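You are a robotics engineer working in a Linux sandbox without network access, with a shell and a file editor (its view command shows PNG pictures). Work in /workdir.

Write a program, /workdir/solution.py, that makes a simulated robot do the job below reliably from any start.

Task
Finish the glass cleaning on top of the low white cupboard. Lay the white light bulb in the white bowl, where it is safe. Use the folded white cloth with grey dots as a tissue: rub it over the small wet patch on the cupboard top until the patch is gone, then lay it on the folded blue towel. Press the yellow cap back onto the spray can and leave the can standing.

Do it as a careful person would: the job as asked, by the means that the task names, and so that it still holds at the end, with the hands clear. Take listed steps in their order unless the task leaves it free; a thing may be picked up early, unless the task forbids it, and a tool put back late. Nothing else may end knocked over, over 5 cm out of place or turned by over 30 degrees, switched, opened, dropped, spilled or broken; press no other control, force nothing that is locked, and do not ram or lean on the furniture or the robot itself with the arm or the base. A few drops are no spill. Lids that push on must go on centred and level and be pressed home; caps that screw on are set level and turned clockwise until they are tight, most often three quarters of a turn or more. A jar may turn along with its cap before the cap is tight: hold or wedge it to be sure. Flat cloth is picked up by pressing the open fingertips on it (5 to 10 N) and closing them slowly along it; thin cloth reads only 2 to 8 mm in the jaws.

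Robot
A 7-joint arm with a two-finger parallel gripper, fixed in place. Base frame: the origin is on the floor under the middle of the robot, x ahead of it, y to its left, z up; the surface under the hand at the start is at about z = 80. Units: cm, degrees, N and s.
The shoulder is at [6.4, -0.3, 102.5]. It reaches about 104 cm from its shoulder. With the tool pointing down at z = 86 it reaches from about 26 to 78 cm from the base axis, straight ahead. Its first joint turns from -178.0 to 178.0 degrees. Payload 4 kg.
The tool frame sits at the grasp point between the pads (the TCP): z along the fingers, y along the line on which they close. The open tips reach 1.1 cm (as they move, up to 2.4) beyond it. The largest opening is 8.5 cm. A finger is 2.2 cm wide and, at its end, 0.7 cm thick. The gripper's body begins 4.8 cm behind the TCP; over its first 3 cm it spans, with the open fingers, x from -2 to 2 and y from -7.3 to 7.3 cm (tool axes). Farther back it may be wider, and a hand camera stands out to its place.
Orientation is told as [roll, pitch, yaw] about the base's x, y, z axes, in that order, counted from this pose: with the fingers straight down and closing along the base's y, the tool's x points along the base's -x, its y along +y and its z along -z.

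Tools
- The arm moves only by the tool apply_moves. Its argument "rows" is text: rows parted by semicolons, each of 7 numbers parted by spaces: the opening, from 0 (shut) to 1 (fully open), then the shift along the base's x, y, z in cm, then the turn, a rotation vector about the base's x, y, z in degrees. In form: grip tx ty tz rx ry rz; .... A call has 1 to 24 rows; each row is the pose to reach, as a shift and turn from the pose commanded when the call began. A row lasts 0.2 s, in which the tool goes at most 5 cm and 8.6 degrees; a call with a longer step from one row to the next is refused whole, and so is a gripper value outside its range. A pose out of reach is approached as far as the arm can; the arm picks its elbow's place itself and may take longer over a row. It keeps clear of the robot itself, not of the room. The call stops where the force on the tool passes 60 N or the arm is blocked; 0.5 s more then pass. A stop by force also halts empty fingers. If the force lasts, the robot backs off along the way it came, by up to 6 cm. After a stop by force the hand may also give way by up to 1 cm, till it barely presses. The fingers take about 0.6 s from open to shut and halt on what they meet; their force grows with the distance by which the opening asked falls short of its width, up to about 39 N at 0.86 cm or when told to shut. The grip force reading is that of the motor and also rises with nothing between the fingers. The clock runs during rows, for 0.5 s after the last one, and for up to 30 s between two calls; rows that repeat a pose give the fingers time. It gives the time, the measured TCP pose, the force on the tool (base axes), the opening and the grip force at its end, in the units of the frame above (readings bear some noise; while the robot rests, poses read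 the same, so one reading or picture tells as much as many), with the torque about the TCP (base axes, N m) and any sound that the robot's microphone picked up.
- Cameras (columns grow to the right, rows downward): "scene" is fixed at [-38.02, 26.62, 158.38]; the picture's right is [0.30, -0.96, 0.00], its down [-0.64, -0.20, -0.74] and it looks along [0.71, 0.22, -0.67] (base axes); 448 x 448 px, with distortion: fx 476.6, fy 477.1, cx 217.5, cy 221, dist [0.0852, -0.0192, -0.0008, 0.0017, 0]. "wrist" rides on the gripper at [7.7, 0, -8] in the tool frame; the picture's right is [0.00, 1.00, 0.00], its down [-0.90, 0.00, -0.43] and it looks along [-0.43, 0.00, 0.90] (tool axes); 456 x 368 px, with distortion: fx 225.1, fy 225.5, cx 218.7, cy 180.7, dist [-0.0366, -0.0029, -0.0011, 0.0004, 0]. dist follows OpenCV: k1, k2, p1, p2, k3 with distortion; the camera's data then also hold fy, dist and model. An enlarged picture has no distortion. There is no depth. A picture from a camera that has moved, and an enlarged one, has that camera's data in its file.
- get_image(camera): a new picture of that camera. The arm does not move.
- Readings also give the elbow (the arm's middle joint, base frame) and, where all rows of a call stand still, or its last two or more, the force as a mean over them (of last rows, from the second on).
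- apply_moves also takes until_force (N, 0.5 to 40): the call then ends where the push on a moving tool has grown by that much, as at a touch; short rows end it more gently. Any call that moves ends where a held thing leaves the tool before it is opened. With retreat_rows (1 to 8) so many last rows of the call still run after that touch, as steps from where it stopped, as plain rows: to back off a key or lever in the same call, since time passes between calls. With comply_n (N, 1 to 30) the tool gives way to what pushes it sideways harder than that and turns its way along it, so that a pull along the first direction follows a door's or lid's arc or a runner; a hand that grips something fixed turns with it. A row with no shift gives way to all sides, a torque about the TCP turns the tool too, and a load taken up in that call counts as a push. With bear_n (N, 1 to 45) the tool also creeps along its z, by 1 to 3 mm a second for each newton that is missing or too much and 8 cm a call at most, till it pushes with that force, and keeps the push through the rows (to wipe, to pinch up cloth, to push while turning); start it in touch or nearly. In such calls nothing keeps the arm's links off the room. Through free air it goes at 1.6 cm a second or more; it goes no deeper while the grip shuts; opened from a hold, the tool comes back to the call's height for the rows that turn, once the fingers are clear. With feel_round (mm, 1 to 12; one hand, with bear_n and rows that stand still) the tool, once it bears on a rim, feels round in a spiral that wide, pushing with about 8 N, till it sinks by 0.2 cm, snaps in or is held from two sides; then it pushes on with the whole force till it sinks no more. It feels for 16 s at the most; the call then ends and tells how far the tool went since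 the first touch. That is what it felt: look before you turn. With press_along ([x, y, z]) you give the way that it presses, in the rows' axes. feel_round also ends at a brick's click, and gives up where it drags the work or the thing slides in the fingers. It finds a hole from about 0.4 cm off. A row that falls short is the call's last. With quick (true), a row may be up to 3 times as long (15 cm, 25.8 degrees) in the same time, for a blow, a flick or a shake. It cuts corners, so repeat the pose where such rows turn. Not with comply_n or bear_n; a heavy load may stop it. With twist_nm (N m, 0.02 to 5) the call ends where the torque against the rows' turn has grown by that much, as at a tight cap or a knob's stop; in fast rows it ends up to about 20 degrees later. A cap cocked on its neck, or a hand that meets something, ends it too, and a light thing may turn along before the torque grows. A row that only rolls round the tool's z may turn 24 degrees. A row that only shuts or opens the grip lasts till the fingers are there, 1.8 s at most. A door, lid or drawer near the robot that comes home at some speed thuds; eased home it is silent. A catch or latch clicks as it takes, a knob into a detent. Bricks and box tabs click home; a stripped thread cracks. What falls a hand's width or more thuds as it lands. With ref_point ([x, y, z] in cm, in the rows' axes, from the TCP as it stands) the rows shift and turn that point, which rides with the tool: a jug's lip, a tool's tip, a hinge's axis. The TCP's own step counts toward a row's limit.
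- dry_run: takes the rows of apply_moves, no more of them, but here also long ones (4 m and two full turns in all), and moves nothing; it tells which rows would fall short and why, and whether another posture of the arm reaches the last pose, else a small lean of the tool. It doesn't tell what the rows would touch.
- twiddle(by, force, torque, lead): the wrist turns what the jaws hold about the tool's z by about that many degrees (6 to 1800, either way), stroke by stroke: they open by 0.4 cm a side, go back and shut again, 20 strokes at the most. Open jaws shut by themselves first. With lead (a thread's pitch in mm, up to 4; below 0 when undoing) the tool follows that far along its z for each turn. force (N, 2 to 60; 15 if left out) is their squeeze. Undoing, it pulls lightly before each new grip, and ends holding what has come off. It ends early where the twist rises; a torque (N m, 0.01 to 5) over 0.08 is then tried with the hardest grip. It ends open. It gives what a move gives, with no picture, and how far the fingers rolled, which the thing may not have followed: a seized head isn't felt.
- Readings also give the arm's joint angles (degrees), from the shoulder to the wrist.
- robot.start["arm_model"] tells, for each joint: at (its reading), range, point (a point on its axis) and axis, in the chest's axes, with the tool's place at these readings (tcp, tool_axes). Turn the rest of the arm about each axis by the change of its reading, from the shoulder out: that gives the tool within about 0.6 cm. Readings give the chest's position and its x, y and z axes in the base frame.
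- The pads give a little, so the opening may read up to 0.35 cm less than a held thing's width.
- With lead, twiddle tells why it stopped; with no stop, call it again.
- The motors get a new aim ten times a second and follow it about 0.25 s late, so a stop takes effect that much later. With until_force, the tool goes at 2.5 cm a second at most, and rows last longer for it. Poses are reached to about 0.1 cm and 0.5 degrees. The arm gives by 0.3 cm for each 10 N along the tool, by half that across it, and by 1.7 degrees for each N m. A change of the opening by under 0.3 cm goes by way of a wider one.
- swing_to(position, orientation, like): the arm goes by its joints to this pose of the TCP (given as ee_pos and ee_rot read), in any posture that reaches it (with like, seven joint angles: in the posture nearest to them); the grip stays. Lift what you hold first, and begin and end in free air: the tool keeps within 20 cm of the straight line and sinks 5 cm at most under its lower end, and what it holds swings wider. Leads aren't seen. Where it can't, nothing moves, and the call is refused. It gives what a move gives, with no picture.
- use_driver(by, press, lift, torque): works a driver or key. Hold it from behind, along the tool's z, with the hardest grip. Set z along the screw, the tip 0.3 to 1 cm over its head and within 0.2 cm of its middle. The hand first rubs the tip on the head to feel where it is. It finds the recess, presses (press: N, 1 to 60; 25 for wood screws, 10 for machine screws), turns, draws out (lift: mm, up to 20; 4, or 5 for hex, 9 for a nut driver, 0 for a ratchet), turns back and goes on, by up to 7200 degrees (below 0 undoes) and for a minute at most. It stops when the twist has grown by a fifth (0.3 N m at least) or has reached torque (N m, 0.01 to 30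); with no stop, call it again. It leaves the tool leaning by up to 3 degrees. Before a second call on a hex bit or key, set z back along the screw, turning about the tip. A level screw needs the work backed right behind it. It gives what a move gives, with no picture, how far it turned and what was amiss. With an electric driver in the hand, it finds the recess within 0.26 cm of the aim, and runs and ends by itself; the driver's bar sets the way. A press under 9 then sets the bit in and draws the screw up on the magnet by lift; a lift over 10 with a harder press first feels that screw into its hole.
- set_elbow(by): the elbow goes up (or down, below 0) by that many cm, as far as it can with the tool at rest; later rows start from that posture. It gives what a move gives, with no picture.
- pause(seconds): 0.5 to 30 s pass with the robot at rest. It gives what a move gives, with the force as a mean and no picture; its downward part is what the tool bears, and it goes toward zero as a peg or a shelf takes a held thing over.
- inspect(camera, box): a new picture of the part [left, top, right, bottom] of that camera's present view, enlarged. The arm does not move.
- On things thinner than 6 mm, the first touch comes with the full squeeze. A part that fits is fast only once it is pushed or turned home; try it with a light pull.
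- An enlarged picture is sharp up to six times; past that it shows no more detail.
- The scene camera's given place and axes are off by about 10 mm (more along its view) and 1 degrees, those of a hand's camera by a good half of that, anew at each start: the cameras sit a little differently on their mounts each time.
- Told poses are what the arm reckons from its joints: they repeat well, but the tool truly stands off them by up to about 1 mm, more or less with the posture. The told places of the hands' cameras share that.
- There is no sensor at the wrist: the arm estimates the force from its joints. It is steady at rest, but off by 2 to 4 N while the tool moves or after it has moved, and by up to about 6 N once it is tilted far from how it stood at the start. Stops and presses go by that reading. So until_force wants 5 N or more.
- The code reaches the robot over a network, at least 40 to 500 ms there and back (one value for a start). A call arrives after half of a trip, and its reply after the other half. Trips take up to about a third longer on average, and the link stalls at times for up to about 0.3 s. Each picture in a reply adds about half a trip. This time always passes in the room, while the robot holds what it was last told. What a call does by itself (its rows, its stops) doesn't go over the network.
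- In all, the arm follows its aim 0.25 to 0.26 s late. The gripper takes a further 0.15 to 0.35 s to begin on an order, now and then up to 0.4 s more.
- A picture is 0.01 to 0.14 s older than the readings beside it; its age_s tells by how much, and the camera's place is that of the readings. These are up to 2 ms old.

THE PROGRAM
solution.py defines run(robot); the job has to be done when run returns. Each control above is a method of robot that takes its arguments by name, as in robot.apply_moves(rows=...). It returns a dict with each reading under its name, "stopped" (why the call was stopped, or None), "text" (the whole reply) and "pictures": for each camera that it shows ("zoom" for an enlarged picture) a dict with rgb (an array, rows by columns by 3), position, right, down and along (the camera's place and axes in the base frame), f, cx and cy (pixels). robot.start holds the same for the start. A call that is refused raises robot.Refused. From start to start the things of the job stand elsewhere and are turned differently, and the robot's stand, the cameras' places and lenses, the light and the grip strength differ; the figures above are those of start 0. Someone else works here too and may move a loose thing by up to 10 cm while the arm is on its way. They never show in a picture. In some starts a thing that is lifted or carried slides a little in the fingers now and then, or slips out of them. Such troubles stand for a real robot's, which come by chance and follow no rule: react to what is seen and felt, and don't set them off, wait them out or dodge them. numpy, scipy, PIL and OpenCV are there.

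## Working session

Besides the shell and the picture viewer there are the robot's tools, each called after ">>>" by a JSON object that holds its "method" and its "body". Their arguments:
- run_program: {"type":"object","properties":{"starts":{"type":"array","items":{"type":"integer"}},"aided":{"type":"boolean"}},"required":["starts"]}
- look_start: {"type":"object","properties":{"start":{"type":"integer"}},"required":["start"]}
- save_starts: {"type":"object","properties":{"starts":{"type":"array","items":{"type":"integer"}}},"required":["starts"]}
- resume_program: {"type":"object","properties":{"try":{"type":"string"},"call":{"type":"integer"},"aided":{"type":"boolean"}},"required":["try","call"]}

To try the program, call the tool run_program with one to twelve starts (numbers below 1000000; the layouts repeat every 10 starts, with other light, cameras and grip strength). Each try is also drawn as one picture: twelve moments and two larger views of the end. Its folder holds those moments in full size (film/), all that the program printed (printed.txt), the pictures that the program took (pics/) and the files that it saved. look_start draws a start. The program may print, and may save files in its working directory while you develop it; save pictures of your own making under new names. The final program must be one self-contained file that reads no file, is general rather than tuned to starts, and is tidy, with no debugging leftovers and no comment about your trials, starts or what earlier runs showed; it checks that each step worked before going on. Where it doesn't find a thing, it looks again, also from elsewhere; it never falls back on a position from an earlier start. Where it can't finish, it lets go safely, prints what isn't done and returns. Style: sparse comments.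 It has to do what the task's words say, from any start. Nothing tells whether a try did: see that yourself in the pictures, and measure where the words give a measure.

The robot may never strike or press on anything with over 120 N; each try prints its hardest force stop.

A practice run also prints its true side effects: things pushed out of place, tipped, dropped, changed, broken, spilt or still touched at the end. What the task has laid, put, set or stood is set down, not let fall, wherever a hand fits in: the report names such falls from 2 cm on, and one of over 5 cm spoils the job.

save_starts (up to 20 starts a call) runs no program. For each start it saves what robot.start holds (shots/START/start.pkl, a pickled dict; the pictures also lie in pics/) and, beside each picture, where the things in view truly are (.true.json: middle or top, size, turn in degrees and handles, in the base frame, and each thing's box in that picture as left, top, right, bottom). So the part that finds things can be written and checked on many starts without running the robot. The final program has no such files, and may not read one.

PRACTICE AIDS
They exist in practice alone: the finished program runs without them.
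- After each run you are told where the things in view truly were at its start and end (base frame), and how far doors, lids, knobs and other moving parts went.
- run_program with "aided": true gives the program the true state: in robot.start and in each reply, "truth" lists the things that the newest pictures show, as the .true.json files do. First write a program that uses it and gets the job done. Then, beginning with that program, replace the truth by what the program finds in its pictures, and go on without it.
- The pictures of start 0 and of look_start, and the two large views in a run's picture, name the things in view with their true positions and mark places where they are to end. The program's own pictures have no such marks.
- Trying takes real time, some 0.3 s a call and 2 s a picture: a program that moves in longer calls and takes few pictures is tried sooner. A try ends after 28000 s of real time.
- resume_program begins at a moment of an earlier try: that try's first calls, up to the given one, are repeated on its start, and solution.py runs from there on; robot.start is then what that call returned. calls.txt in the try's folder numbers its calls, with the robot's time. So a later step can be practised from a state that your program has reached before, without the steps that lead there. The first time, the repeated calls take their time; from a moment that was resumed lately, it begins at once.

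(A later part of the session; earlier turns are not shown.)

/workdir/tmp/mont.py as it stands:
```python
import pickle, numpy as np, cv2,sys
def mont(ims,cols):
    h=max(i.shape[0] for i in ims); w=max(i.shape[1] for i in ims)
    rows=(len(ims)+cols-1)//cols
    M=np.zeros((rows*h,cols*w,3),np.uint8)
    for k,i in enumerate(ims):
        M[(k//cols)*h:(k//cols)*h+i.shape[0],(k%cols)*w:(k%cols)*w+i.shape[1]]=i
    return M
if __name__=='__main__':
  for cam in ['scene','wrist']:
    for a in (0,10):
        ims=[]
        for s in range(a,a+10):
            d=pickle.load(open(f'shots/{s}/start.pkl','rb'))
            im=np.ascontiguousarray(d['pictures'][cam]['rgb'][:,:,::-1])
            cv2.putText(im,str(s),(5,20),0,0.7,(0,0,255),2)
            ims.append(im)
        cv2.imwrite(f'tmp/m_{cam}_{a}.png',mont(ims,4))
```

```bash
cd /workdir && cat dev/p4_job.py && cat dev/aided.py dev/aided_job.py
```

```text
class Job:
    def __init__(self, robot):
        self.robot = robot
        self.arm = Arm(robot)
        self.world = World(robot.start)
        self.things = self.world.things

    # Moving and looking

    def travel(self, at, rot, load=None, skip=(), step=4.0, keep_low=0.0):
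        shape = hand_points(self.arm.width)
        if load is not None:
            shape = np.concatenate([shape, load])
        way = self.world.route(self.arm.pose, (at, rot), shape, skip, keep_low)
        if way is None:
            raise Failure("found no clear way for the arm")
        stopped = self.arm.follow(way, step)
        if stopped or norm(self.arm.at - at) > 1.0 or angle_between(self.arm.rot, rot) > 4.0:
            raise Failure(f"the arm did not arrive ({stopped})")

    def choose(self, cost, at, rot, shape, room, skip=(), shifts=((0.0, 0.0, 0.0),)):
        """The cheapest of the poses that is within reach and clear, also when shifted."""
        fine = np.all([self.world.spare(at + shift, rot) > 0.6 for shift in np.array(shifts)], 0)
        for k in np.flatnonzero(fine)[np.argsort(cost[fine], kind="stable")]:
            if self.world.clearance(at[k] + np.array(shifts), rot[[k] * len(shifts)], shape, skip).min() >= room:
                return k
        raise Failure("found no pose that is clear and within reach")

    def go_above(self, target, height, side=0.0):
        """Brings the wrist camera over a point, with the point well clear of the fingers in its picture."""
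        back, tilt, swing, extra = grid([4, 8, 12, 17, 23, 30], [20, 28, 36, 44, 52], [0, -20, 20, -40, 40], [0, 4, 9])
        toward = self.world.outward(target) + swing + side
        rot = leaning(toward, tilt)
        at = target + (height + extra)[:, None] * UP - back[:, None] * heading(toward) - rot @ CAMERA_AT
        above_centre = np.degrees(np.arctan2(back, height + extra)) - (tilt - 25.6)
        cost = back + extra + 0.15 * np.abs(swing) + 0.5 * np.abs(above_centre - 10.0)
        k = self.choose(cost, at, rot, hand_points(OPEN), 3.0)
        self.travel(at[k], rot[k])

    def go_overview(self, v):
        top = self.world.top
        rot = leaning(top.angle, 32.0)
        self.travel(top.place(7.0, v, TOP_Z + 46.0) - rot @ CAMERA_AT, rot)

    def find(self, name, height=26.0):
        """Looks at a thing from above where it was last seen, then from elsewhere."""
        for side in (0.0, -35.0, 35.0):
            if name in self.things:
                self.go_above(self.things[name].at, height, side)
                if self.look(name):
                    return self.things[name]
            self.survey()
        raise Failure(f"cannot find the {name}")

    def survey(self):
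        spots = [22.0, 58.0]
        for v in sorted(spots, key=lambda v: abs(v - self.world.top.local(self.arm.at)[1])):
            self.go_overview(v)
            self.look()

    def begin(self):
        arm = self.arm
        unwind = -arm.reply["joint angles"][6]
        raised = at_height(arm.at, max(arm.at[2], TOP_Z + 36.0))
        arm.follow([arm.pose] + [(raised, turn(UP, np.array(unwind * part)) @ arm.rot) for part in (0.5, 1.0)], 4.0, 8.0)
        self.find_top()
        self.survey()

    def approach(self, name, plan, tolerance):
        """Goes to the stand-off pose of a plan until the thing is seen from there where the plan had it."""
        for _ in range(5):
            before = self.things[name]
            at, rot, back, width = plan()
            if abs(self.arm.width - width) > 0.3:
                self.arm.grip(width)
            self.travel(at + back, rot)
            if not self.look(name):
                self.find(name)
            elif norm(self.things[name].at - before.at) < tolerance and self.things[name].axis @ before.axis > 0.98:
                return at + self.things[name].at - before.at, rot, back, width
        raise Failure(f"the {name} is not where it was seen")

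    # The bulb

    def plan_bulb_grip(self):
        bulb, world = self.things["bulb"], self.world
        swing, tilt, spin = grid([0, -15, 15, -30, 30, -50, 50, -75, 75], np.arange(0, 61, 5), np.arange(-120, 121, 10))
        rot = leaning(world.outward(bulb.at) + swing, tilt, spin)
        skew = np.degrees(np.arcsin(np.abs(rot[:, :, 1] @ bulb.axis)))
        keep = (skew < 24.0) & (world.spare(bulb.at, rot) > 0.8)
        rot, cost = rot[keep], (0.02 * skew + 0.0005 * tilt ** 2 + 0.003 * np.abs(spin))[keep]
        best = None
        for short, width in ((0.2, OPEN), (0.6, OPEN), (0.2, 7.4), (0.6, 7.4)):
            at = bulb.at - short * rot[:, :, 2]
            gaps = world.gaps(at, rot, np.concatenate([hand_points(width), hand_points(2 * GLOBE)]), ("bulb",))
            under = gaps.pop("top")
            room = np.min(list(gaps.values()), 0)
            score = np.minimum(room, 2.0) + 1.5 * np.minimum(under, 0.7) - cost - 0.5 * short - 0.4 * (OPEN - width)
            score[(room < 0.4) | (under < 0.15)] = -np.inf
            for k in np.argsort(-score)[:25]:
                if np.isinf(score[k]) or best and score[k] <= best[0]:
                    break
                back = -10.0 * rot[k, :, 2]
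                way = at[k] + np.array([0.3, 0.6, 1.0])[:, None] * back
                clear = world.clearance(way, rot[[k] * 3], hand_points(width), ("bulb",))
                if (clear > [0.5, 1.0, 1.5]).all() and world.spare(way, rot[k]).min() > 0.6:
                    best = score[k], (at[k], rot[k], back, width)
        if best is None:
            raise Failure("found no way to grip the bulb")
        return best[1]

    def plan_bulb_rest(self, centre, axis):
        """A pose that rests the held bulb in the bowl; its centre and axis are given in the tool frame."""
        bowl, world = self.things["bowl"], self.world
        swing, tilt, spin = grid(np.arange(-90, 91, 15), np.arange(0, 49, 8), np.arange(-120, 121, 15))
        rot = leaning(world.outward(bowl.at) + swing, tilt, spin)
        slope = np.degrees(np.arcsin((rot @ axis)[:, 2]))
        keep = np.abs(slope - 5.0) < max(16.0, np.abs(slope - 5.0).min() + 5.0)
        rot, tilt, slope = rot[keep], tilt[keep], slope[keep]
        at = bowl.at + 1.7 * unit(flat(rot @ axis)) - rot @ centre
        body = at[:, None] + revolved(centre, axis, BULB, 12) @ np.swapaxes(rot, 1, 2) - bowl.at
        at[:, 2] += (np.interp(norm(body[..., :2]), BOWL[:, 1], BOWL[:, 0]) - body[..., 2]).max(1)
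        room = world.clearance(at, rot, hand_points(7.2), ("bulb",))
        turning = np.array([angle_between(r, self.arm.rot) for r in rot])
        cost = 0.02 * np.abs(slope - 5.0) + 0.004 * turning - np.minimum(room, 1.6)
        k = self.choose(cost, at, rot, hand_points(7.2), 0.3, ("bulb",), [0 * UP, 5 * UP, 10 * UP])
        return at[k], rot[k]

    def bulb_in_bowl(self):
        return norm(flat(self.things["bulb"].at - self.things["bowl"].at)) < 6.0

    def stow_bulb(self):
        arm = self.arm
        self.find("bulb", 22.0)
        if self.bulb_in_bowl():
            return
        at, rot, back, _ = self.approach("bulb", self.plan_bulb_grip, 0.6)
        bulb = self.things["bulb"]
        arm.follow([arm.pose, (at + 0.4 * back, rot)], 2.0)
        if arm.line(at, rot, 0.5, until_force=8.0) and norm(arm.at - at) > 0.5:
            raise Failure("the hand met something on its way to the bulb")
        arm.grip(2 * GLOBE - 0.9, 3)
        if not 5.0 < arm.width < 6.2:
            raise Failure("missed the bulb")
        centre = (bulb.at - arm.at) @ arm.rot * [1, 0, 1]
        axis = bulb.axis @ arm.rot
        load = revolved(centre, axis, BULB)
        arm.line(arm.at + 1.5 * UP + 0.1 * back, step=0.7)
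        for _ in range(4):
            bowl = self.things["bowl"]
            at, rot = self.plan_bulb_rest(centre, axis)
            self.travel(at + 9.0 * UP, rot, load, ("bulb",), 2.5, 1.0)
            self.look("bowl")
            if norm(self.things["bowl"].at - bowl.at) < 1.0:
                break
        at = at + self.things["bowl"].at - bowl.at
        arm.line(at + 2.0 * UP, rot)
        arm.line(at - 0.5 * UP, rot, 0.3, until_force=5.0)
        arm.grip(7.2, 2)
        self.things["bulb"] = Thing(arm.at + arm.rot @ centre, arm.rot @ axis)
        arm.line(arm.at + 9.0 * UP)
        arm.grip(OPEN)
        self.find("bulb", 22.0)
        if not self.bulb_in_bowl():
            raise Failure("the bulb is not in the bowl")

    # The cloth

    def press_cloth(self, spot, strokes, step):
        """Bears on the cloth with both fingertips in line with the first stroke, and makes the strokes."""
        arm, width = self.arm, 5.6
        side, tilt, spin = grid([-90, 90], [0, 12, 24, 36], [0, 180])
        rot = leaning(bearing(strokes[0]) + side, tilt, spin)
        lift = finger_reach(width) * np.cos(np.radians(tilt)) + 1.1 * np.sin(np.radians(tilt))
        at = at_height(spot, TOP_Z + CLOTH_THICK) + lift[:, None] * UP
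        cost = tilt + 0.05 * np.array([angle_between(r, arm.rot) for r in rot])
        k = self.choose(cost, at, rot, hand_points(width), 1.2, ("cloth",), [0 * UP, 4 * UP, *strokes])
        at, rot = at[k], rot[k]
        arm.opening = width / OPEN
        self.travel(at + 3.0 * UP, rot)
        arm.line(at + 0.4 * UP, rot, 1.0)
        pressing = dict(bear_n=8.0, press_along=[0, 0, -1])
        arm.hold(6, **pressing)
        path, _ = trace([(arm.at + shift, rot) for shift in [0 * UP, *strokes]], step, 7.0)
        for part in np.array_split(path, int(np.ceil(len(path) / 24))):
            arm.send(at_height(part, arm.at[2]), np.array([arm.rot] * len(part)), **pressing)
        arm.line(arm.at + 4.0 * UP)
        arm.opening = 1.0

    def slide_cloth(self, goal, tolerance):
        """Drags the cloth to goal(cloth); it lags behind the fingers, so each drag is checked."""
        for _ in range(8):
            cloth = self.find("cloth", 28.0)
            shift = flat(goal(cloth) - cloth.at)
            if norm(shift) < tolerance:
                return cloth
            shift *= min(1.0, 20.0 / norm(shift))
            self.press_cloth(cloth.at - 0.15 * shift, [1.15 * shift], 0.6)
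            self.things["cloth"] = Thing(cloth.at + 0.9 * shift, cloth.axis)
        raise Failure("the cloth does not follow")

    def edge_spot(self, cloth):
        """Where the cloth stands out over the front edge far enough to be gripped."""
        top = self.world.top
        askew = (bearing(cloth.axis) - top.angle + 45.0) % 90.0 - 45.0
        return top.place(min(CLOTH_HALF / np.cos(np.radians(askew)) - 4.6, 5.5), 54.0)

    def wipe(self):
        top = self.world.top
        patch = self.find("patch", 28.0)
        cloth = self.slide_cloth(lambda cloth: patch.at, 2.5)
        along = 4.0 * top.axes[1]
        self.press_cloth(cloth.at, [along, -along] * 3 + [0 * UP], 1.0)
        self.slide_cloth(self.edge_spot, 0.7)
        self.go_above(patch.at, 28.0)
        self.look("patch")

    def lay_cloth(self):
        arm, top, world = self.arm, self.world.top, self.world
        cloth = self.slide_cloth(self.edge_spot, 0.7)
        u, v, _ = top.local(cloth.at)
        rot = leaning(top.angle, 82.0, 90.0)
        at = top.place(-3.2, v, TOP_Z + 1.3)
        self.travel(at - 8.0 * top.axes[0], rot)
        arm.line(at - 2.0 * top.axes[0], rot)
        arm.line(at, rot, 0.5, until_force=8.0)
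        arm.grip(0.0, 3)
        if not 1.2 < arm.width < 3.0:
            raise Failure("missed the cloth")
        arm.line(arm.at + (CLOTH_HANG + 7.0) * UP + 6.0 * top.axes[0], step=1.5)
        ahead = u + 3.2
        towel = self.things["towel"]
        down = np.sign(arm.rot[2, 1]) * -1
        load = grid([-10, -5, 0, 5, 10], down * np.array([0, 6, CLOTH_HANG]), [2, 7, 12]).T
        toward = top.angle - np.array([80.0, 70.0, 90.0, 60.0])
        rot = leaning(toward, 72.0, 90.0)
        at = at_height(towel.at, TOP_Z + TOWEL_HEIGHT + 3.0) - ahead * heading(toward)
        k = self.choose(np.arange(4), at, rot, hand_points(3.6), 0.0, ("cloth", "towel"), [0 * UP, 12 * UP])
        at, rot, forward = at[k], rot[k], heading(toward[k])
        self.travel(at + 13.0 * UP + 7.0 * forward, rot, load, ("cloth",), 2.5)
        self.look("towel")
        arm.follow([arm.pose, (at + 8.0 * UP + 6.5 * forward, rot), (at + 1.0 * UP, rot)], 1.0)
        arm.line(at - 1.5 * UP, rot, 0.3, until_force=5.0)
        arm.opening = 3.6 / OPEN
        arm.line(arm.at + 1.0 * UP)
        arm.line(arm.at - 8.0 * forward, step=1.0)
        self.things["cloth"] = Thing(at_height(towel.at, TOP_Z + TOWEL_HEIGHT), cloth.axis)
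        arm.opening = 1.0
        self.find("cloth", 28.0)

    # The cap

    def plan_cap_grip(self):
        cap, can, world = self.things["cap"], self.things["can"], self.world
        shape = hand_points(OPEN)
        for tilt in (30.0, 36.0, 24.0, 42.0):
            swing, spin = grid([0, -15, 15, -30, 30, -50, 50, -70, 70], [0])
            try:
                self.plan_cap_seat(leaning(0.0, tilt), np.zeros(3))
                rot = leaning(world.outward(cap.at) + swing, tilt)
                at = np.array([cap.at + 0.3 * UP] * len(rot))
                cost = 0.01 * np.abs(swing) - np.minimum(world.clearance(at, rot, shape, ("cap", "top")), 2.5)
                k = self.choose(cost, at, rot, shape, 0.5, ("cap",), [0 * UP, 4 * UP, 10 * UP])
                return at[k], rot[k], 6.0 * UP - 5.0 * rot[k, :, 2], OPEN
            except Failure:
                continue
        raise Failure("found no way to grip the cap")

    def plan_cap_seat(self, gripped, centre):
        """The pose that has the cap on the can, for a cap at this place in the tool, level as it was gripped."""
        can = self.things["can"]
        swing = np.array([0.0, -15, 15, -30, 30, -50, 50])
        rot = turn(UP, self.world.outward(can.at) + swing - bearing(gripped[:, 0])) @ gripped
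        at = at_height(can.at, TOP_Z + CAN_SEAT + CAP_HEIGHT / 2) - rot @ centre
        k = self.choose(np.abs(swing), at, rot, hand_points(OPEN), 1.0, ("cap", "can"), [0 * UP, 5 * UP])
        return at[k], rot[k]

    def fit_cap(self):
        arm = self.arm
        self.find("cap", 22.0)
        at, rot, back, _ = self.approach("cap", self.plan_cap_grip, 0.6)
        cap = self.things["cap"]
        arm.line(at + 0.3 * back, rot)
        arm.line(at, rot, 0.5, until_force=8.0)
        arm.grip(2 * CAP_RADIUS - 1.1, 2)
        if not 5.2 < arm.width < 6.0:
            raise Failure("missed the cap")
        gripped, centre = arm.rot, (cap.at - arm.at) @ arm.rot * [1, 0, 1]
        load = revolved(centre, gripped[2], [(-2.6, CAP_RADIUS), (2.6, CAP_RADIUS)])
        self.look("cap")
        arm.line(arm.at + 2.0 * UP, step=1.0)
        for _ in range(4):
            can = self.things["can"]
            at, rot = self.plan_cap_seat(gripped, centre)
            self.travel(at + 5.0 * UP - 7.0 * unit(flat(rot[:, 0])), rot, load, ("cap",), 2.5)
            self.look("can")
            if norm(self.things["can"].at - can.at) < 1.5:
                break
        at, rot = self.plan_cap_seat(gripped, centre)
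        arm.line(at + 4.5 * UP, rot)
        arm.line(at + 2.5 * UP, rot, 1.0)
        arm.heard = ""
        arm.line(at - 1.0 * UP, rot, 0.3, until_force=6.0)
        arm.line(arm.at - 2.5 * UP, step=0.15, until_force=15.0)
        snapped = "snap" in arm.heard
        arm.line(arm.at + 0.8 * UP)
        arm.grip(OPEN)
        self.things["cap"] = Thing(arm.at + arm.rot @ centre, UP)
        arm.line(arm.at + 4.0 * UP - 6.0 * arm.rot[:, 2])
        self.look("cap")
        if not snapped:
            raise Failure("the cap did not snap on")


import pickle, time, traceback
class Thing:
    def __init__(self, at, axis=UP):
        self.at, self.axis = np.array(at, float), np.array(axis, float)
NAMES = {'light bulb':'bulb','serving bowl':'bowl','folded cleaning cloth':'cloth','folded hand towel':'towel','furniture polish can':'can','lid':'cap'}
class Spy:
    def __init__(s, robot):
        s.r=robot; s.start=robot.start; s.Refused=robot.Refused; s.log=[]; s.calls=[]; s.tr={}; s.last=robot.start; s.tag=''; s.n=0; s.note(robot.start)
    def note(s, r):
        for t in r.get('truth') or []:
            if t['name'] in NAMES:
                n=NAMES[t['name']]; o=s.tr.get(n)
                if o and norm(np.array(o['centre'])-t['centre'])>0.6 and norm(np.array(o['centre'])-s.last['ee_pos'])>13 and norm(np.array(t['centre'])-s.last['ee_pos'])>13:
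                    print('  MOVED',n,o['centre'],o['yaw'],'->',t['centre'],t['yaw'],t['tilt'],'call',s.n,'hand',s.last['ee_pos'])
                s.tr[n]=t
    def __getattr__(s, name):
        def call(**kw):
            r=getattr(s.r,name)(**kw); s.n+=1
            if 'ee_pos' in r: s.last=r
            s.note(r)
            s.calls.append(dict(n=s.n,name=name,kw=kw,r={k:v for k,v in r.items() if k!='pictures'},tr=dict(s.tr)))
            if r.get('heard') or (r['stopped'] and 'as much as was asked' not in r['stopped']): print('  call',s.n,r.get('heard'),r['stopped'],r.get('ee_pos'))
            for pic in r['pictures'].values():
                s.log.append(dict(tag=s.tag,pic=pic,n=s.n,pos=np.array(s.last['ee_pos']),ee_rot=s.last['ee_rot'],w=s.last['gripper_width'],tr=dict(s.tr),truth=r.get('truth')))
            return r
        return call
    def save(s):
        pickle.dump(dict(start=s.start,log=s.log,calls=s.calls),open('log.pkl','wb'))
def true_thing(n,t):
    c=np.array(t['centre'])
    if n=='bulb':
        h=heading(t['yaw']); return Thing(c+2.15*h, h*np.cos(np.radians(14))+UP*np.sin(np.radians(14)))
    if n=='cap': return Thing(c)
    if n in('can','bowl'): return Thing(at_height(c,80))
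    return Thing(at_height(c,80 if n=='towel' else c[2]-1),heading(t['yaw']))
def true_top(tr):
    A=tr['towel']['yaw']+180; b=np.array(tr['bowl']['centre'])
    return Top(b-32.3*heading(A)-15*heading(A+90),A)
class Aided(Job):
    def find_top(self):
        top=true_top(self.robot.tr)
        toward=self.world.outward(top.place(20,40)); rot=leaning(toward,35.0)
        self.travel(at_height(self.world.shoulder+40*heading(toward),132)-rot@CAMERA_AT,rot)
        self.robot.tag='first'; self.robot.get_image(camera='wrist')
        self.world.top=top
        self.things['patch']=Thing(top.place(14.5,66))
    def look(self,name=None):
        r=self.robot; r.tag=name or 'survey'
        pic=r.get_image(camera='wrist')['pictures']['wrist']
        for n,t in r.tr.items(): self.things[n]=true_thing(n,t)
        if 'cap' not in self.things: self.things['cap']=Thing(self.world.top.place(32,36,82.6))
        if name in('bulb','cap','can'):
            th=self.things[name]; c=th.at-2.2*th.axis*(name=='bulb')+15*UP*(name=='can')
            d=c-pic['position']; z=d@pic['along']; u=pic['cx']+pic['f']*(d@pic['right'])/z; v=pic['cy']+pic['f']*(d@pic['down'])/z
            hw=min(150,pic['f']*8/z); u=np.clip(u,hw,456-hw); v=np.clip(v,hw,368-hw)
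            r.tag=name+'_zoom'; r.inspect(camera='wrist',box=[int(u-hw),int(v-hw),int(u+hw),int(v+hw)])
        return True
def run(robot):
    robot=Spy(robot); job=Aided(robot)
    try:
        job.begin()
        for step in STEPS:
            try:
                getattr(job,step)(); print(step,'ok; call',robot.n,'t',robot.last['clock'])
            except Failure as e:
                print(step,'FAILED',e,'call',robot.n,job.arm.at,job.arm.width); traceback.print_exc(limit=-3)
                job.arm.grip(OPEN); job.arm.line(job.arm.at+6*UP-6*job.arm.rot[:,2])
        top=job.world.top
        print({n:(top.local(np.array(t['centre'])).round(1).tolist(),t['tilt']) for n,t in robot.tr.items()})
    finally:
        robot.save()
STEPS=['stow_bulb','wipe','lay_cloth','fit_cap']
```

```bash
cd /workdir && cat tmp/calls.py tmp/ml.py tmp/rect.py tmp/t_plan.py build_aided.sh; cat dev/core0.py | head -120; ls runs/014_start27; cat runs/014_start27/printed.txt; nproc; free -g
```

```text
import sys,pickle,numpy as np
D=pickle.load(open(f'/workdir/runs/{sys.argv[1]}/log.pkl','rb')); a,b=int(sys.argv[2]),int(sys.argv[3]); things=sys.argv[4:]
skip=('stopped', 'text', 'clock', 'ee_pos', 'ee_rot', 'wrist_force', 'moment', 'gripper_width', 'grip_force', 'joint angles', 'elbow', 'chest position', 'chest axes', 'truth', 'pictures', 'arm_model',"joints allow a turn about the tool's z of",'mean force')
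for c in D['calls']:
    if a<=c['n']<=b:
        r=c['r']; kw=dict(c['kw']); rows=kw.pop('rows','').split(';')
        t=' '.join(f"{n}:{c['tr'][n]['centre']},{c['tr'][n]['yaw']:.0f},{c['tr'][n]['tilt']}" for n in things if n in c['tr'])
        if 'ee_pos' not in r: print(c['n'],c['name'],t); continue
        print(c['n'],r['clock'],len(rows),[round(float(x),1) for x in rows[-1].split()],kw or '',r['ee_pos'],'F',r['wrist_force'],'w',r['gripper_width'],r['grip_force'],'' if things else ('q',[round(x) for x in r['joint angles']]),(r['stopped'] or '')[:45],{k:str(v)[:150] for k,v in r.items() if k not in skip and not k.startswith('stopped')} or '',t)
import sys,pickle,numpy as np,cv2
sys.path.insert(0,'/workdir/tmp')
from mont import mont
# usage: ml.py out cols run:idx,idx ...
out=sys.argv[1]; cols=int(sys.argv[2]); ims=[]
for a in sys.argv[3:]:
    run,_,idx=a.partition(':')
    L=pickle.load(open(f'/workdir/runs/{run}/log.pkl','rb'))['log']
    sel=range(len(L)) if not idx else [j for i in idx.split(',') for j in ([int(i)] if i.lstrip('-').isdigit() else [k for k,l in enumerate(L) if l['tag']==i])]
    for i in sel:
        im=np.ascontiguousarray(L[i]['pic']['rgb'][:,:,::-1])
        im=np.clip(im*1.35,0,255).astype(np.uint8)
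        cv2.putText(im,f"{run.split('start')[-1]}:{i} {L[i]['tag']}",(5,16),0,0.5,(0,0,255),1)
        ims.append(im)
cv2.imwrite(out,mont(ims,cols))
import sys,pickle,numpy as np,cv2
sys.path.insert(0,'/workdir/dev'); sys.path.insert(0,'/workdir/tmp')
from core0 import *
from mont import mont
def rect(pic,z,ang,u0,u1,v0,v1,s=8):
    U=heading(ang); V=heading(ang+90)
    vv,uu=np.meshgrid(np.arange(v1,v0,-1/s),np.arange(u1,u0,-1/s))
    P=uu[...,None]*U+vv[...,None]*V+[0,0,z]
    m=project(pic,P).astype(np.float32)
    im=cv2.remap(pic['rgb'][:,:,::-1].copy(),m[...,0],m[...,1],cv2.INTER_CUBIC)
    im=np.clip(im*1.4,0,255).astype(np.uint8)
    for u in range(int(u0),int(u1),10): cv2.line(im,(0,int((u1-u)*s)),(12,int((u1-u)*s)),(0,0,255)); cv2.putText(im,str(u),(14,int((u1-u)*s)+4),0,0.4,(0,0,255))
    for v in range(int(v0),int(v1),10): cv2.line(im,(int((v1-v)*s),0),(int((v1-v)*s),12),(0,0,255)); cv2.putText(im,str(v),(int((v1-v)*s)-8,24),0,0.4,(0,0,255))
    return im
if __name__=='__main__':
    ims=[]
    for run,ang in (('003_start0',45),('003_start9',0)):
        L=pickle.load(open(f'runs/{run}/log.pkl','rb'))['log']
        for i in (0,2): ims.append(rect(L[i]['pic'],80,ang,20,90,-40,70))
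    cv2.imwrite('tmp/a.png',mont(ims,2))
import pickle,json,time
exec(open('solution.py').read())
from types import SimpleNamespace as NS
for s in range(10):
    st=pickle.load(open(f'shots/{s}/start.pkl','rb')); st['truth']=json.load(open(f'shots/{s}/pics/000_scene.true.json'))['things']
    r=Spy(NS(start=st,Refused=Exception)); job=Aided(r); job.world.top=top=true_top(r.tr)
    for n,t in r.tr.items(): job.things[n]=true_thing(n,t)
    job.things['cap']=Thing(top.place(32,36,82.6))
    t0=time.time()
    at,rot,back,w=job.plan_bulb_grip(); b=job.things['bulb']
    g=job.world.gaps(at[None],rot[None],np.concatenate([hand_points(w),hand_points(5.8)]),('bulb',))
    print(s,top.local(b.at).round(1),'tilt %.0f skew %.0f roll %.0f'%(np.degrees(np.arccos(-rot[2,2])),np.degrees(np.arcsin(rot[:,1]@b.axis)),np.degrees(np.arcsin(rot[2,1]))),w,round(norm(at-b.at),1),{k:round(float(v[0]),1) for k,v in g.items() if v<3},job.world.spare(at,rot).round(1),round(time.time()-t0,1))
    job.arm.at,job.arm.rot=at,rot
    c=(b.at-at)@rot; ax=b.axis@rot
    a2,r2=job.plan_bulb_rest(c,ax)
    print('    rest',top.local(a2).round(1),'tilt %.0f slope %.0f'%(np.degrees(np.arccos(-r2[2,2])),np.degrees(np.arcsin((r2@ax)[2]))),job.world.clearance(a2[None],r2[None],hand_points(7.2),('bulb',)).round(1),round(time.time()-t0,1))
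    way=job.world.route((at+1.5*UP+0.1*back,rot),(a2+9*UP,r2),np.concatenate([hand_points(5.8),revolved(c,ax,BULB)]),('bulb',),1.0)
    print('    way',way and [top.local(p).round(0).tolist() for p,_ in way],round(time.time()-t0,1))
    at,rot,back,w=job.plan_cap_grip(); print('    cap tilt %.0f'%np.degrees(np.arccos(-rot[2,2])), bearing(rot[:,0])-top.angle)
cat dev/p1_base.py dev/p3_plan.py dev/p4_job.py dev/aided.py dev/aided_job.py > solution.py
import numpy as np, cv2, time, pickle
from scipy.spatial.transform import Rotation as Rot
DOWN = np.diag([-1.0, 1.0, -1.0])
def unit(v):
    v=np.asarray(v,float); return v/np.linalg.norm(v)
def heading(a):
    return np.array([np.cos(np.radians(a)), np.sin(np.radians(a)), 0.0])
def leaning(az, tilt, spin=0.0):
    base = Rot.from_euler('z', az+180, degrees=True).as_matrix() @ DOWN
    lean = Rot.from_rotvec(-np.radians(tilt)*heading(az+90)).as_matrix()
    return lean @ base @ Rot.from_euler('z', spin, degrees=True).as_matrix()
class Arm:
    def __init__(s, robot):
        s.robot=robot; s.grip=1.0; s.log=[]; s.take(robot.start); s.sync()
    def take(s, r):
        if 'ee_pos' in r:
            s.last=r; s.pos=np.array(r['ee_pos']); s.rot=Rot.from_euler('xyz', r['ee_rot'], degrees=True).as_matrix()@DOWN
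        return r
    def sync(s):
        s.cp=s.pos.copy(); s.cr=s.rot.copy()
    def go(s, p=None, R=None, grip=None, step=4.5, turn=8.0, hold=0, **kw):
        p=s.cp if p is None else np.asarray(p,float); R=s.cr if R is None else R
        if grip is not None: s.grip=grip
        while True:
            rv=Rot.from_matrix(R@s.cr.T).as_rotvec(degrees=True); d=p-s.cp
            n=max(1,int(np.ceil(max(np.linalg.norm(d)/step,np.linalg.norm(rv)/turn))))
            m=min(n,24-hold)
            ks=list(range(1,m+1))+[m]*(hold if m==n else 0)
            rows='; '.join(' '.join('%.3f'%v for v in [s.grip,*(d*k/n),*(rv*k/n)]) for k in ks)
            r=s.take(s.robot.apply_moves(rows=rows, **kw))
            s.cp=s.cp+d*m/n; s.cr=Rot.from_rotvec(rv*m/n,degrees=True).as_matrix()@s.cr
            if r['stopped'] or np.linalg.norm(s.cp-s.pos)>1.0 or kw:
                s.sync(); return r
            if m==n: return r
    def show(s,tag=''):
        r=s.last
        print(tag,r['clock'],r['ee_pos'],r['ee_rot'],'F',r['wrist_force'],'M',r['moment'],'w',r['gripper_width'],r['grip_force'],'q',r['joint angles'],r['stopped'],{k:v for k,v in r.items() if k not in ('stopped', 'text', 'clock', 'ee_pos', 'ee_rot', 'wrist_force', 'moment', 'gripper_width', 'grip_force', 'joint angles', 'elbow', 'chest position', 'chest axes', 'truth', 'pictures', 'arm_model',"joints allow a turn about the tool's z of")})
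    def shot(s,cam='wrist',box=None,tag=''):
        r=s.robot.get_image(camera=cam) if box is None else s.robot.inspect(camera=cam,box=[int(v) for v in box])
        pic=list(r['pictures'].values())[0]
        s.log.append(dict(tag=tag,pic=pic,pos=s.pos,rot=s.rot,truth=r.get('truth'),w=s.last['gripper_width']))
        return pic
    def save(s):
        pickle.dump(dict(start=s.robot.start,log=s.log),open('log.pkl','wb'))
def truth(r,name):
    return [t for t in r['truth'] if name in t['name']][0]
def project(pic,P):
    d=np.asarray(P,float)-pic['position']; z=d@pic['along']; x=d@pic['right']/z; y=d@pic['down']/z
    if 'dist' in pic:
        k1,k2,p1,p2,k3=pic['dist']; r2=x*x+y*y; k=1+r2*(k1+r2*(k2+r2*k3))
        x,y=x*k+2*p1*x*y+p2*(r2+2*x*x),y*k+p1*(r2+2*y*y)+2*p2*x*y
    return np.stack([pic['cx']+pic['f']*x,pic['cy']+pic.get('fy',pic['f'])*y],-1)
def boxat(pic,P,half):
    u,v=project(pic,P); h,w=pic['rgb'].shape[:2]
    u=np.clip(u,half,w-half); v=np.clip(v,half,h-half)
    return [u-half,v-half,u+half,v+half]
CAM=np.array([7.7,0,-8.0])
def rows(a,seq,**kw):
    txt='; '.join(' '.join('%.3f'%v for v in [g,*d,0,0,0]) for g,d in seq)
    r=a.take(a.robot.apply_moves(rows=txt,**kw)); a.grip=seq[-1][0]; a.sync(); return r
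SH=np.array([6.4,-0.3,0])
az=lambda p: np.degrees(np.arctan2(p[1]-SH[1],p[0]-SH[0]))
def level(azm,pitch,side=1):
    z=np.cos(np.radians(pitch))*heading(azm)-[0,0,np.sin(np.radians(pitch))]; x=side*heading(azm+90)
    return np.column_stack([x,np.cross(z,x),z])
def frame(st):
    tw=truth(st,'towel'); A=tw['yaw']+180; U=heading(A); V=heading(A+90); b=np.array(truth(st,'bowl')['centre'])
    O=(b@U-32.5)*U+(b@V+9)*V
    return A,U,V,(lambda u,v,z: O+u*U+v*V+[0,0,z]),(lambda p: np.array([(p-O)@U,(p-O)@V,p[2]]).round(2))
calls.txt
film
film.png
log.pkl
pics
printed.txt
solution.py
stow_bulb ok; call 28 t 50.5
  call 38 None stopped in row 3: the held thing left the tool; the commanded pose is now the measured one [8.95, 65.26, 84.95]
  call 61 None stopped in row 6: the held thing left the tool; the commanded pose is now the measured one [8.87, 57.91, 84.22]
  call 69 None stopped in row 3: the held thing left the tool; the commanded pose is now the measured one [9.07, 51.64, 85.54]
  call 76 None stopped in row 3: the held thing left the tool; the commanded pose is now the measured one [9.0, 51.44, 85.02]
wipe ok; call 80 t 153.8
  MOVED cloth [36.8, 32.5, 88.1] -149.0 -> [36.5, 32.8, 86.5] -149.0 0 call 93 hand [23.71, 41.65, 89.39]
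lay_cloth ok; call 95 t 186.7
  call 114 snap stopped in row 13: the force on the tool changed by as much as was asked; the commanded pose now lies on the row's line, as far along as the tool got [35.7, 67.16, 99.24]
fit_cap ok; call 119 t 215.5
{'bulb': ([32.9, 14.9, 83.7], 35), 'bowl': ([32.3, 15.0, 84.0], 0), 'cloth': ([10.9, 21.4, 86.5], 0), 'towel': ([11.9, 22.0, 82.7], 0), 'can': ([34.6, 46.2, 89.7], 0), 'cap': ([34.6, 46.2, 99.0], 0)}
2
               total        used        free      shared  buff/cache   available
Mem:               3           0           3           0           0           3
Swap:              0           0           0
```

```bash
cd /workdir && python3 -c "
import pickle,json
s=pickle.load(open('shots/0/start.pkl','rb'))
for k,v in s.items():
    if k not in('pictures',): print(k, str(v)[:1500])
for k,v in s['pictures'].items(): print(k,{a:(b if a!='rgb' else b.shape) for a,b in v.items()})
"; ls shots/0 shots/0/pics; cat shots/0/pics/*scene*.true.json | head -150
```

```text
stopped None
text clock: 0.0
ee_pos: [24.59, 28.53, 116.69]
ee_rot: [0.0, 0.0, 0.0]
wrist_force: [0.0, 0.0, 0.0]
moment: [0.0, 0.0, 0.0]
gripper_width: 8.53
grip_force: 0.1
joint angles: [56.1, 3.8, -0.7, 80.4, 0.0, 95.8, 123.3]
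elbow: [8.0, 2.0, 144.5]
chest position: [0.01, -0.01, 102.47]
chest axes: [[1.0, 0.0002, 0.0], [-0.0002, 1.0, 0.0], [0.0, 0.0, 1.0]]
clock 0.0
ee_pos [24.59, 28.53, 116.69]
ee_rot [0.0, 0.0, 0.0]
wrist_force [0.0, 0.0, 0.0]
moment [0.0, 0.0, 0.0]
gripper_width 8.53
grip_force 0.1
joint angles [56.1, 3.8, -0.7, 80.4, 0.0, 95.8, 123.3]
elbow [8.0, 2.0, 144.5]
chest position [0.01, -0.01, 102.47]
chest axes [[1.0, 0.0002, 0.0], [-0.0002, 1.0, 0.0], [0.0, 0.0, 1.0]]
arm_model {'at': [56.06, 3.79, -0.67, 80.42, 0.04, 95.77, 123.26], 'range': [[-175.0, 175.0], [-126.0, 126.0], [-175.0, 175.0], [2.0, 145.0], [-175.0, 175.0], [-117.0, 117.0], [-175.0, 175.0]], 'point': [[6.0, 0.0, -12.84], [6.45, -0.3, 0.0], [7.75, 0.5, 20.99], [7.99, 2.0, 41.98], [18.84, 19.69, 44.09], [24.61, 28.51, 45.16], [24.6, 28.52, 28.41]], 'axis': [[0.0, 0.0, 1.0], [-0.8296, 0.5583, 0.0], [-0.0369, -0.0548, -0.9978], [-0.8361, 0.5486, 0.0008], [-0.5459, -0.8318, -0.1009], [-0.836, 0.5487, 0.0], [-0.0002, -0.0004, 1.0]], 'slides': [False, False, False, False, False, False, False], 'tcp': [24.6, 28.53, 14.21], 'tool_axes': [[-1.0, 0.0003, -0.0002], [0.0003, 1.0, 0.0004], [0.0002, 0.0004, -1.0]]}
scene {'position': array([-38.02,  26.62, 158.38]), 'right': array([ 0.296 , -0.9552,  0.    ]), 'down': array([-0.6403, -0.1984, -0.7421]), 'along': array([ 0.7088,  0.2196, -0.6703]), 'f': 476.6, 'cx': 217.5, 'cy': 221.0, 'fy': 477.1, 'dist': array([ 0.0852, -0.0192, -0.0008,  0.0017,  0.    ]), 'model': 'radial', 'age_s': 0.098, 'rgb': (448, 448, 3)}
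wrist {'position': array([ 16.96,  28.54, 124.71]), 'right': array([7.0e-04, 1.0e+00, 1.4e-03]), 'down': array([ 0.9016, -0.0011,  0.4326]), 'along': array([ 0.4326,  0.001 , -0.9016]), 'f': 225.1, 'cx': 218.7, 'cy': 180.7, 'fy': 225.5, 'dist': array([-0.0366, -0.0029, -0.0011,  0.0004,  0.    ]), 'model': 'radial', 'age_s': 0.089, 'rgb': (368, 456, 3)}
shots/0:
pics
start.pkl

shots/0/pics:
000_scene.json
000_scene.png
000_scene.true.json
000_wrist.json
000_wrist.png
000_wrist.true.json
{"time_s": 0.0, "things": [{"name": "light bulb", "centre": [19.3, 75.5, 82.9], "size": [10.5, 5.8, 5.8], "yaw": -150.0, "tilt": 0, "foot_top_z": [80.0, 85.8], "box": [63, 245, 93, 281]}, {"name": "serving bowl", "centre": [52.5, 39.8, 84.0], "size": [19.0, 18.7, 8.0], "yaw": -135.0, "tilt": 0, "foot_top_z": [80.0, 88.0], "box": [234, 156, 314, 215]}, {"name": "folded cleaning cloth", "centre": [14.8, 46.1, 81.0], "size": [16.1, 16.8, 2.0], "yaw": 112.0, "tilt": 0, "foot_top_z": [79.9, 82.1], "box": [161, 281, 246, 355]}, {"name": "folded hand towel", "centre": [33.2, 29.0, 82.7], "size": [23.8, 17.6, 5.5], "yaw": -135.0, "tilt": 0, "foot_top_z": [79.0, 86.3], "box": [246, 217, 367, 314]}, {"name": "furniture polish can", "centre": [22.7, 64.7, 89.7], "size": [5.7, 5.7, 19.5], "yaw": -100.0, "tilt": 0, "foot_top_z": [80.0, 99.5], "box": [109, 198, 145, 278]}, {"name": "lid", "centre": [37.5, 54.5, 82.6], "size": [5.7, 5.7, 5.2], "yaw": -135.0, "tilt": 0, "foot_top_z": [80.0, 85.2], "box": [185, 209, 210, 240]}]}
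```

```bash
cd /workdir && python3 -c "
import pickle
for r in ('014_start27','014_start29','014_start20'):
    L=pickle.load(open(f'runs/{r}/log.pkl','rb'))['log']
    print(r,[(i,l['tag']) for i,l in enumerate(L)])
"; python3 tmp/ml.py tmp/a.png 4 014_start27:0,1,2,3,4,5,6,7,8,9,10,11
```

```text
014_start27 [(0, 'first'), (1, 'survey'), (2, 'survey'), (3, 'bulb'), (4, 'bulb_zoom'), (5, 'bulb'), (6, 'bulb_zoom'), (7, 'bowl'), (8, 'bulb'), (9, 'bulb_zoom'), (10, 'patch'), (11, 'cloth'), (12, 'cloth'), (13, 'cloth'), (14, 'cloth'), (15, 'cloth'), (16, 'cloth'), (17, 'cloth'), (18, 'patch'), (19, 'cloth'), (20, 'towel'), (21, 'cloth'), (22, 'cap'), (23, 'cap_zoom'), (24, 'cap'), (25, 'cap_zoom'), (26, 'cap'), (27, 'cap_zoom'), (28, 'can'), (29, 'can_zoom'), (30, 'cap'), (31, 'cap_zoom')]
014_start29 [(0, 'first'), (1, 'survey'), (2, 'survey'), (3, 'bulb'), (4, 'bulb_zoom'), (5, 'bulb'), (6, 'bulb_zoom'), (7, 'patch'), (8, 'cloth'), (9, 'cloth'), (10, 'cloth'), (11, 'cloth'), (12, 'cloth'), (13, 'cloth'), (14, 'cloth'), (15, 'cloth'), (16, 'cloth'), (17, 'patch'), (18, 'cloth'), (19, 'cap'), (20, 'cap_zoom'), (21, 'cap'), (22, 'cap_zoom'), (23, 'cap'), (24, 'cap_zoom'), (25, 'can'), (26, 'can_zoom'), (27, 'cap'), (28, 'cap_zoom')]
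014_start20 []
```

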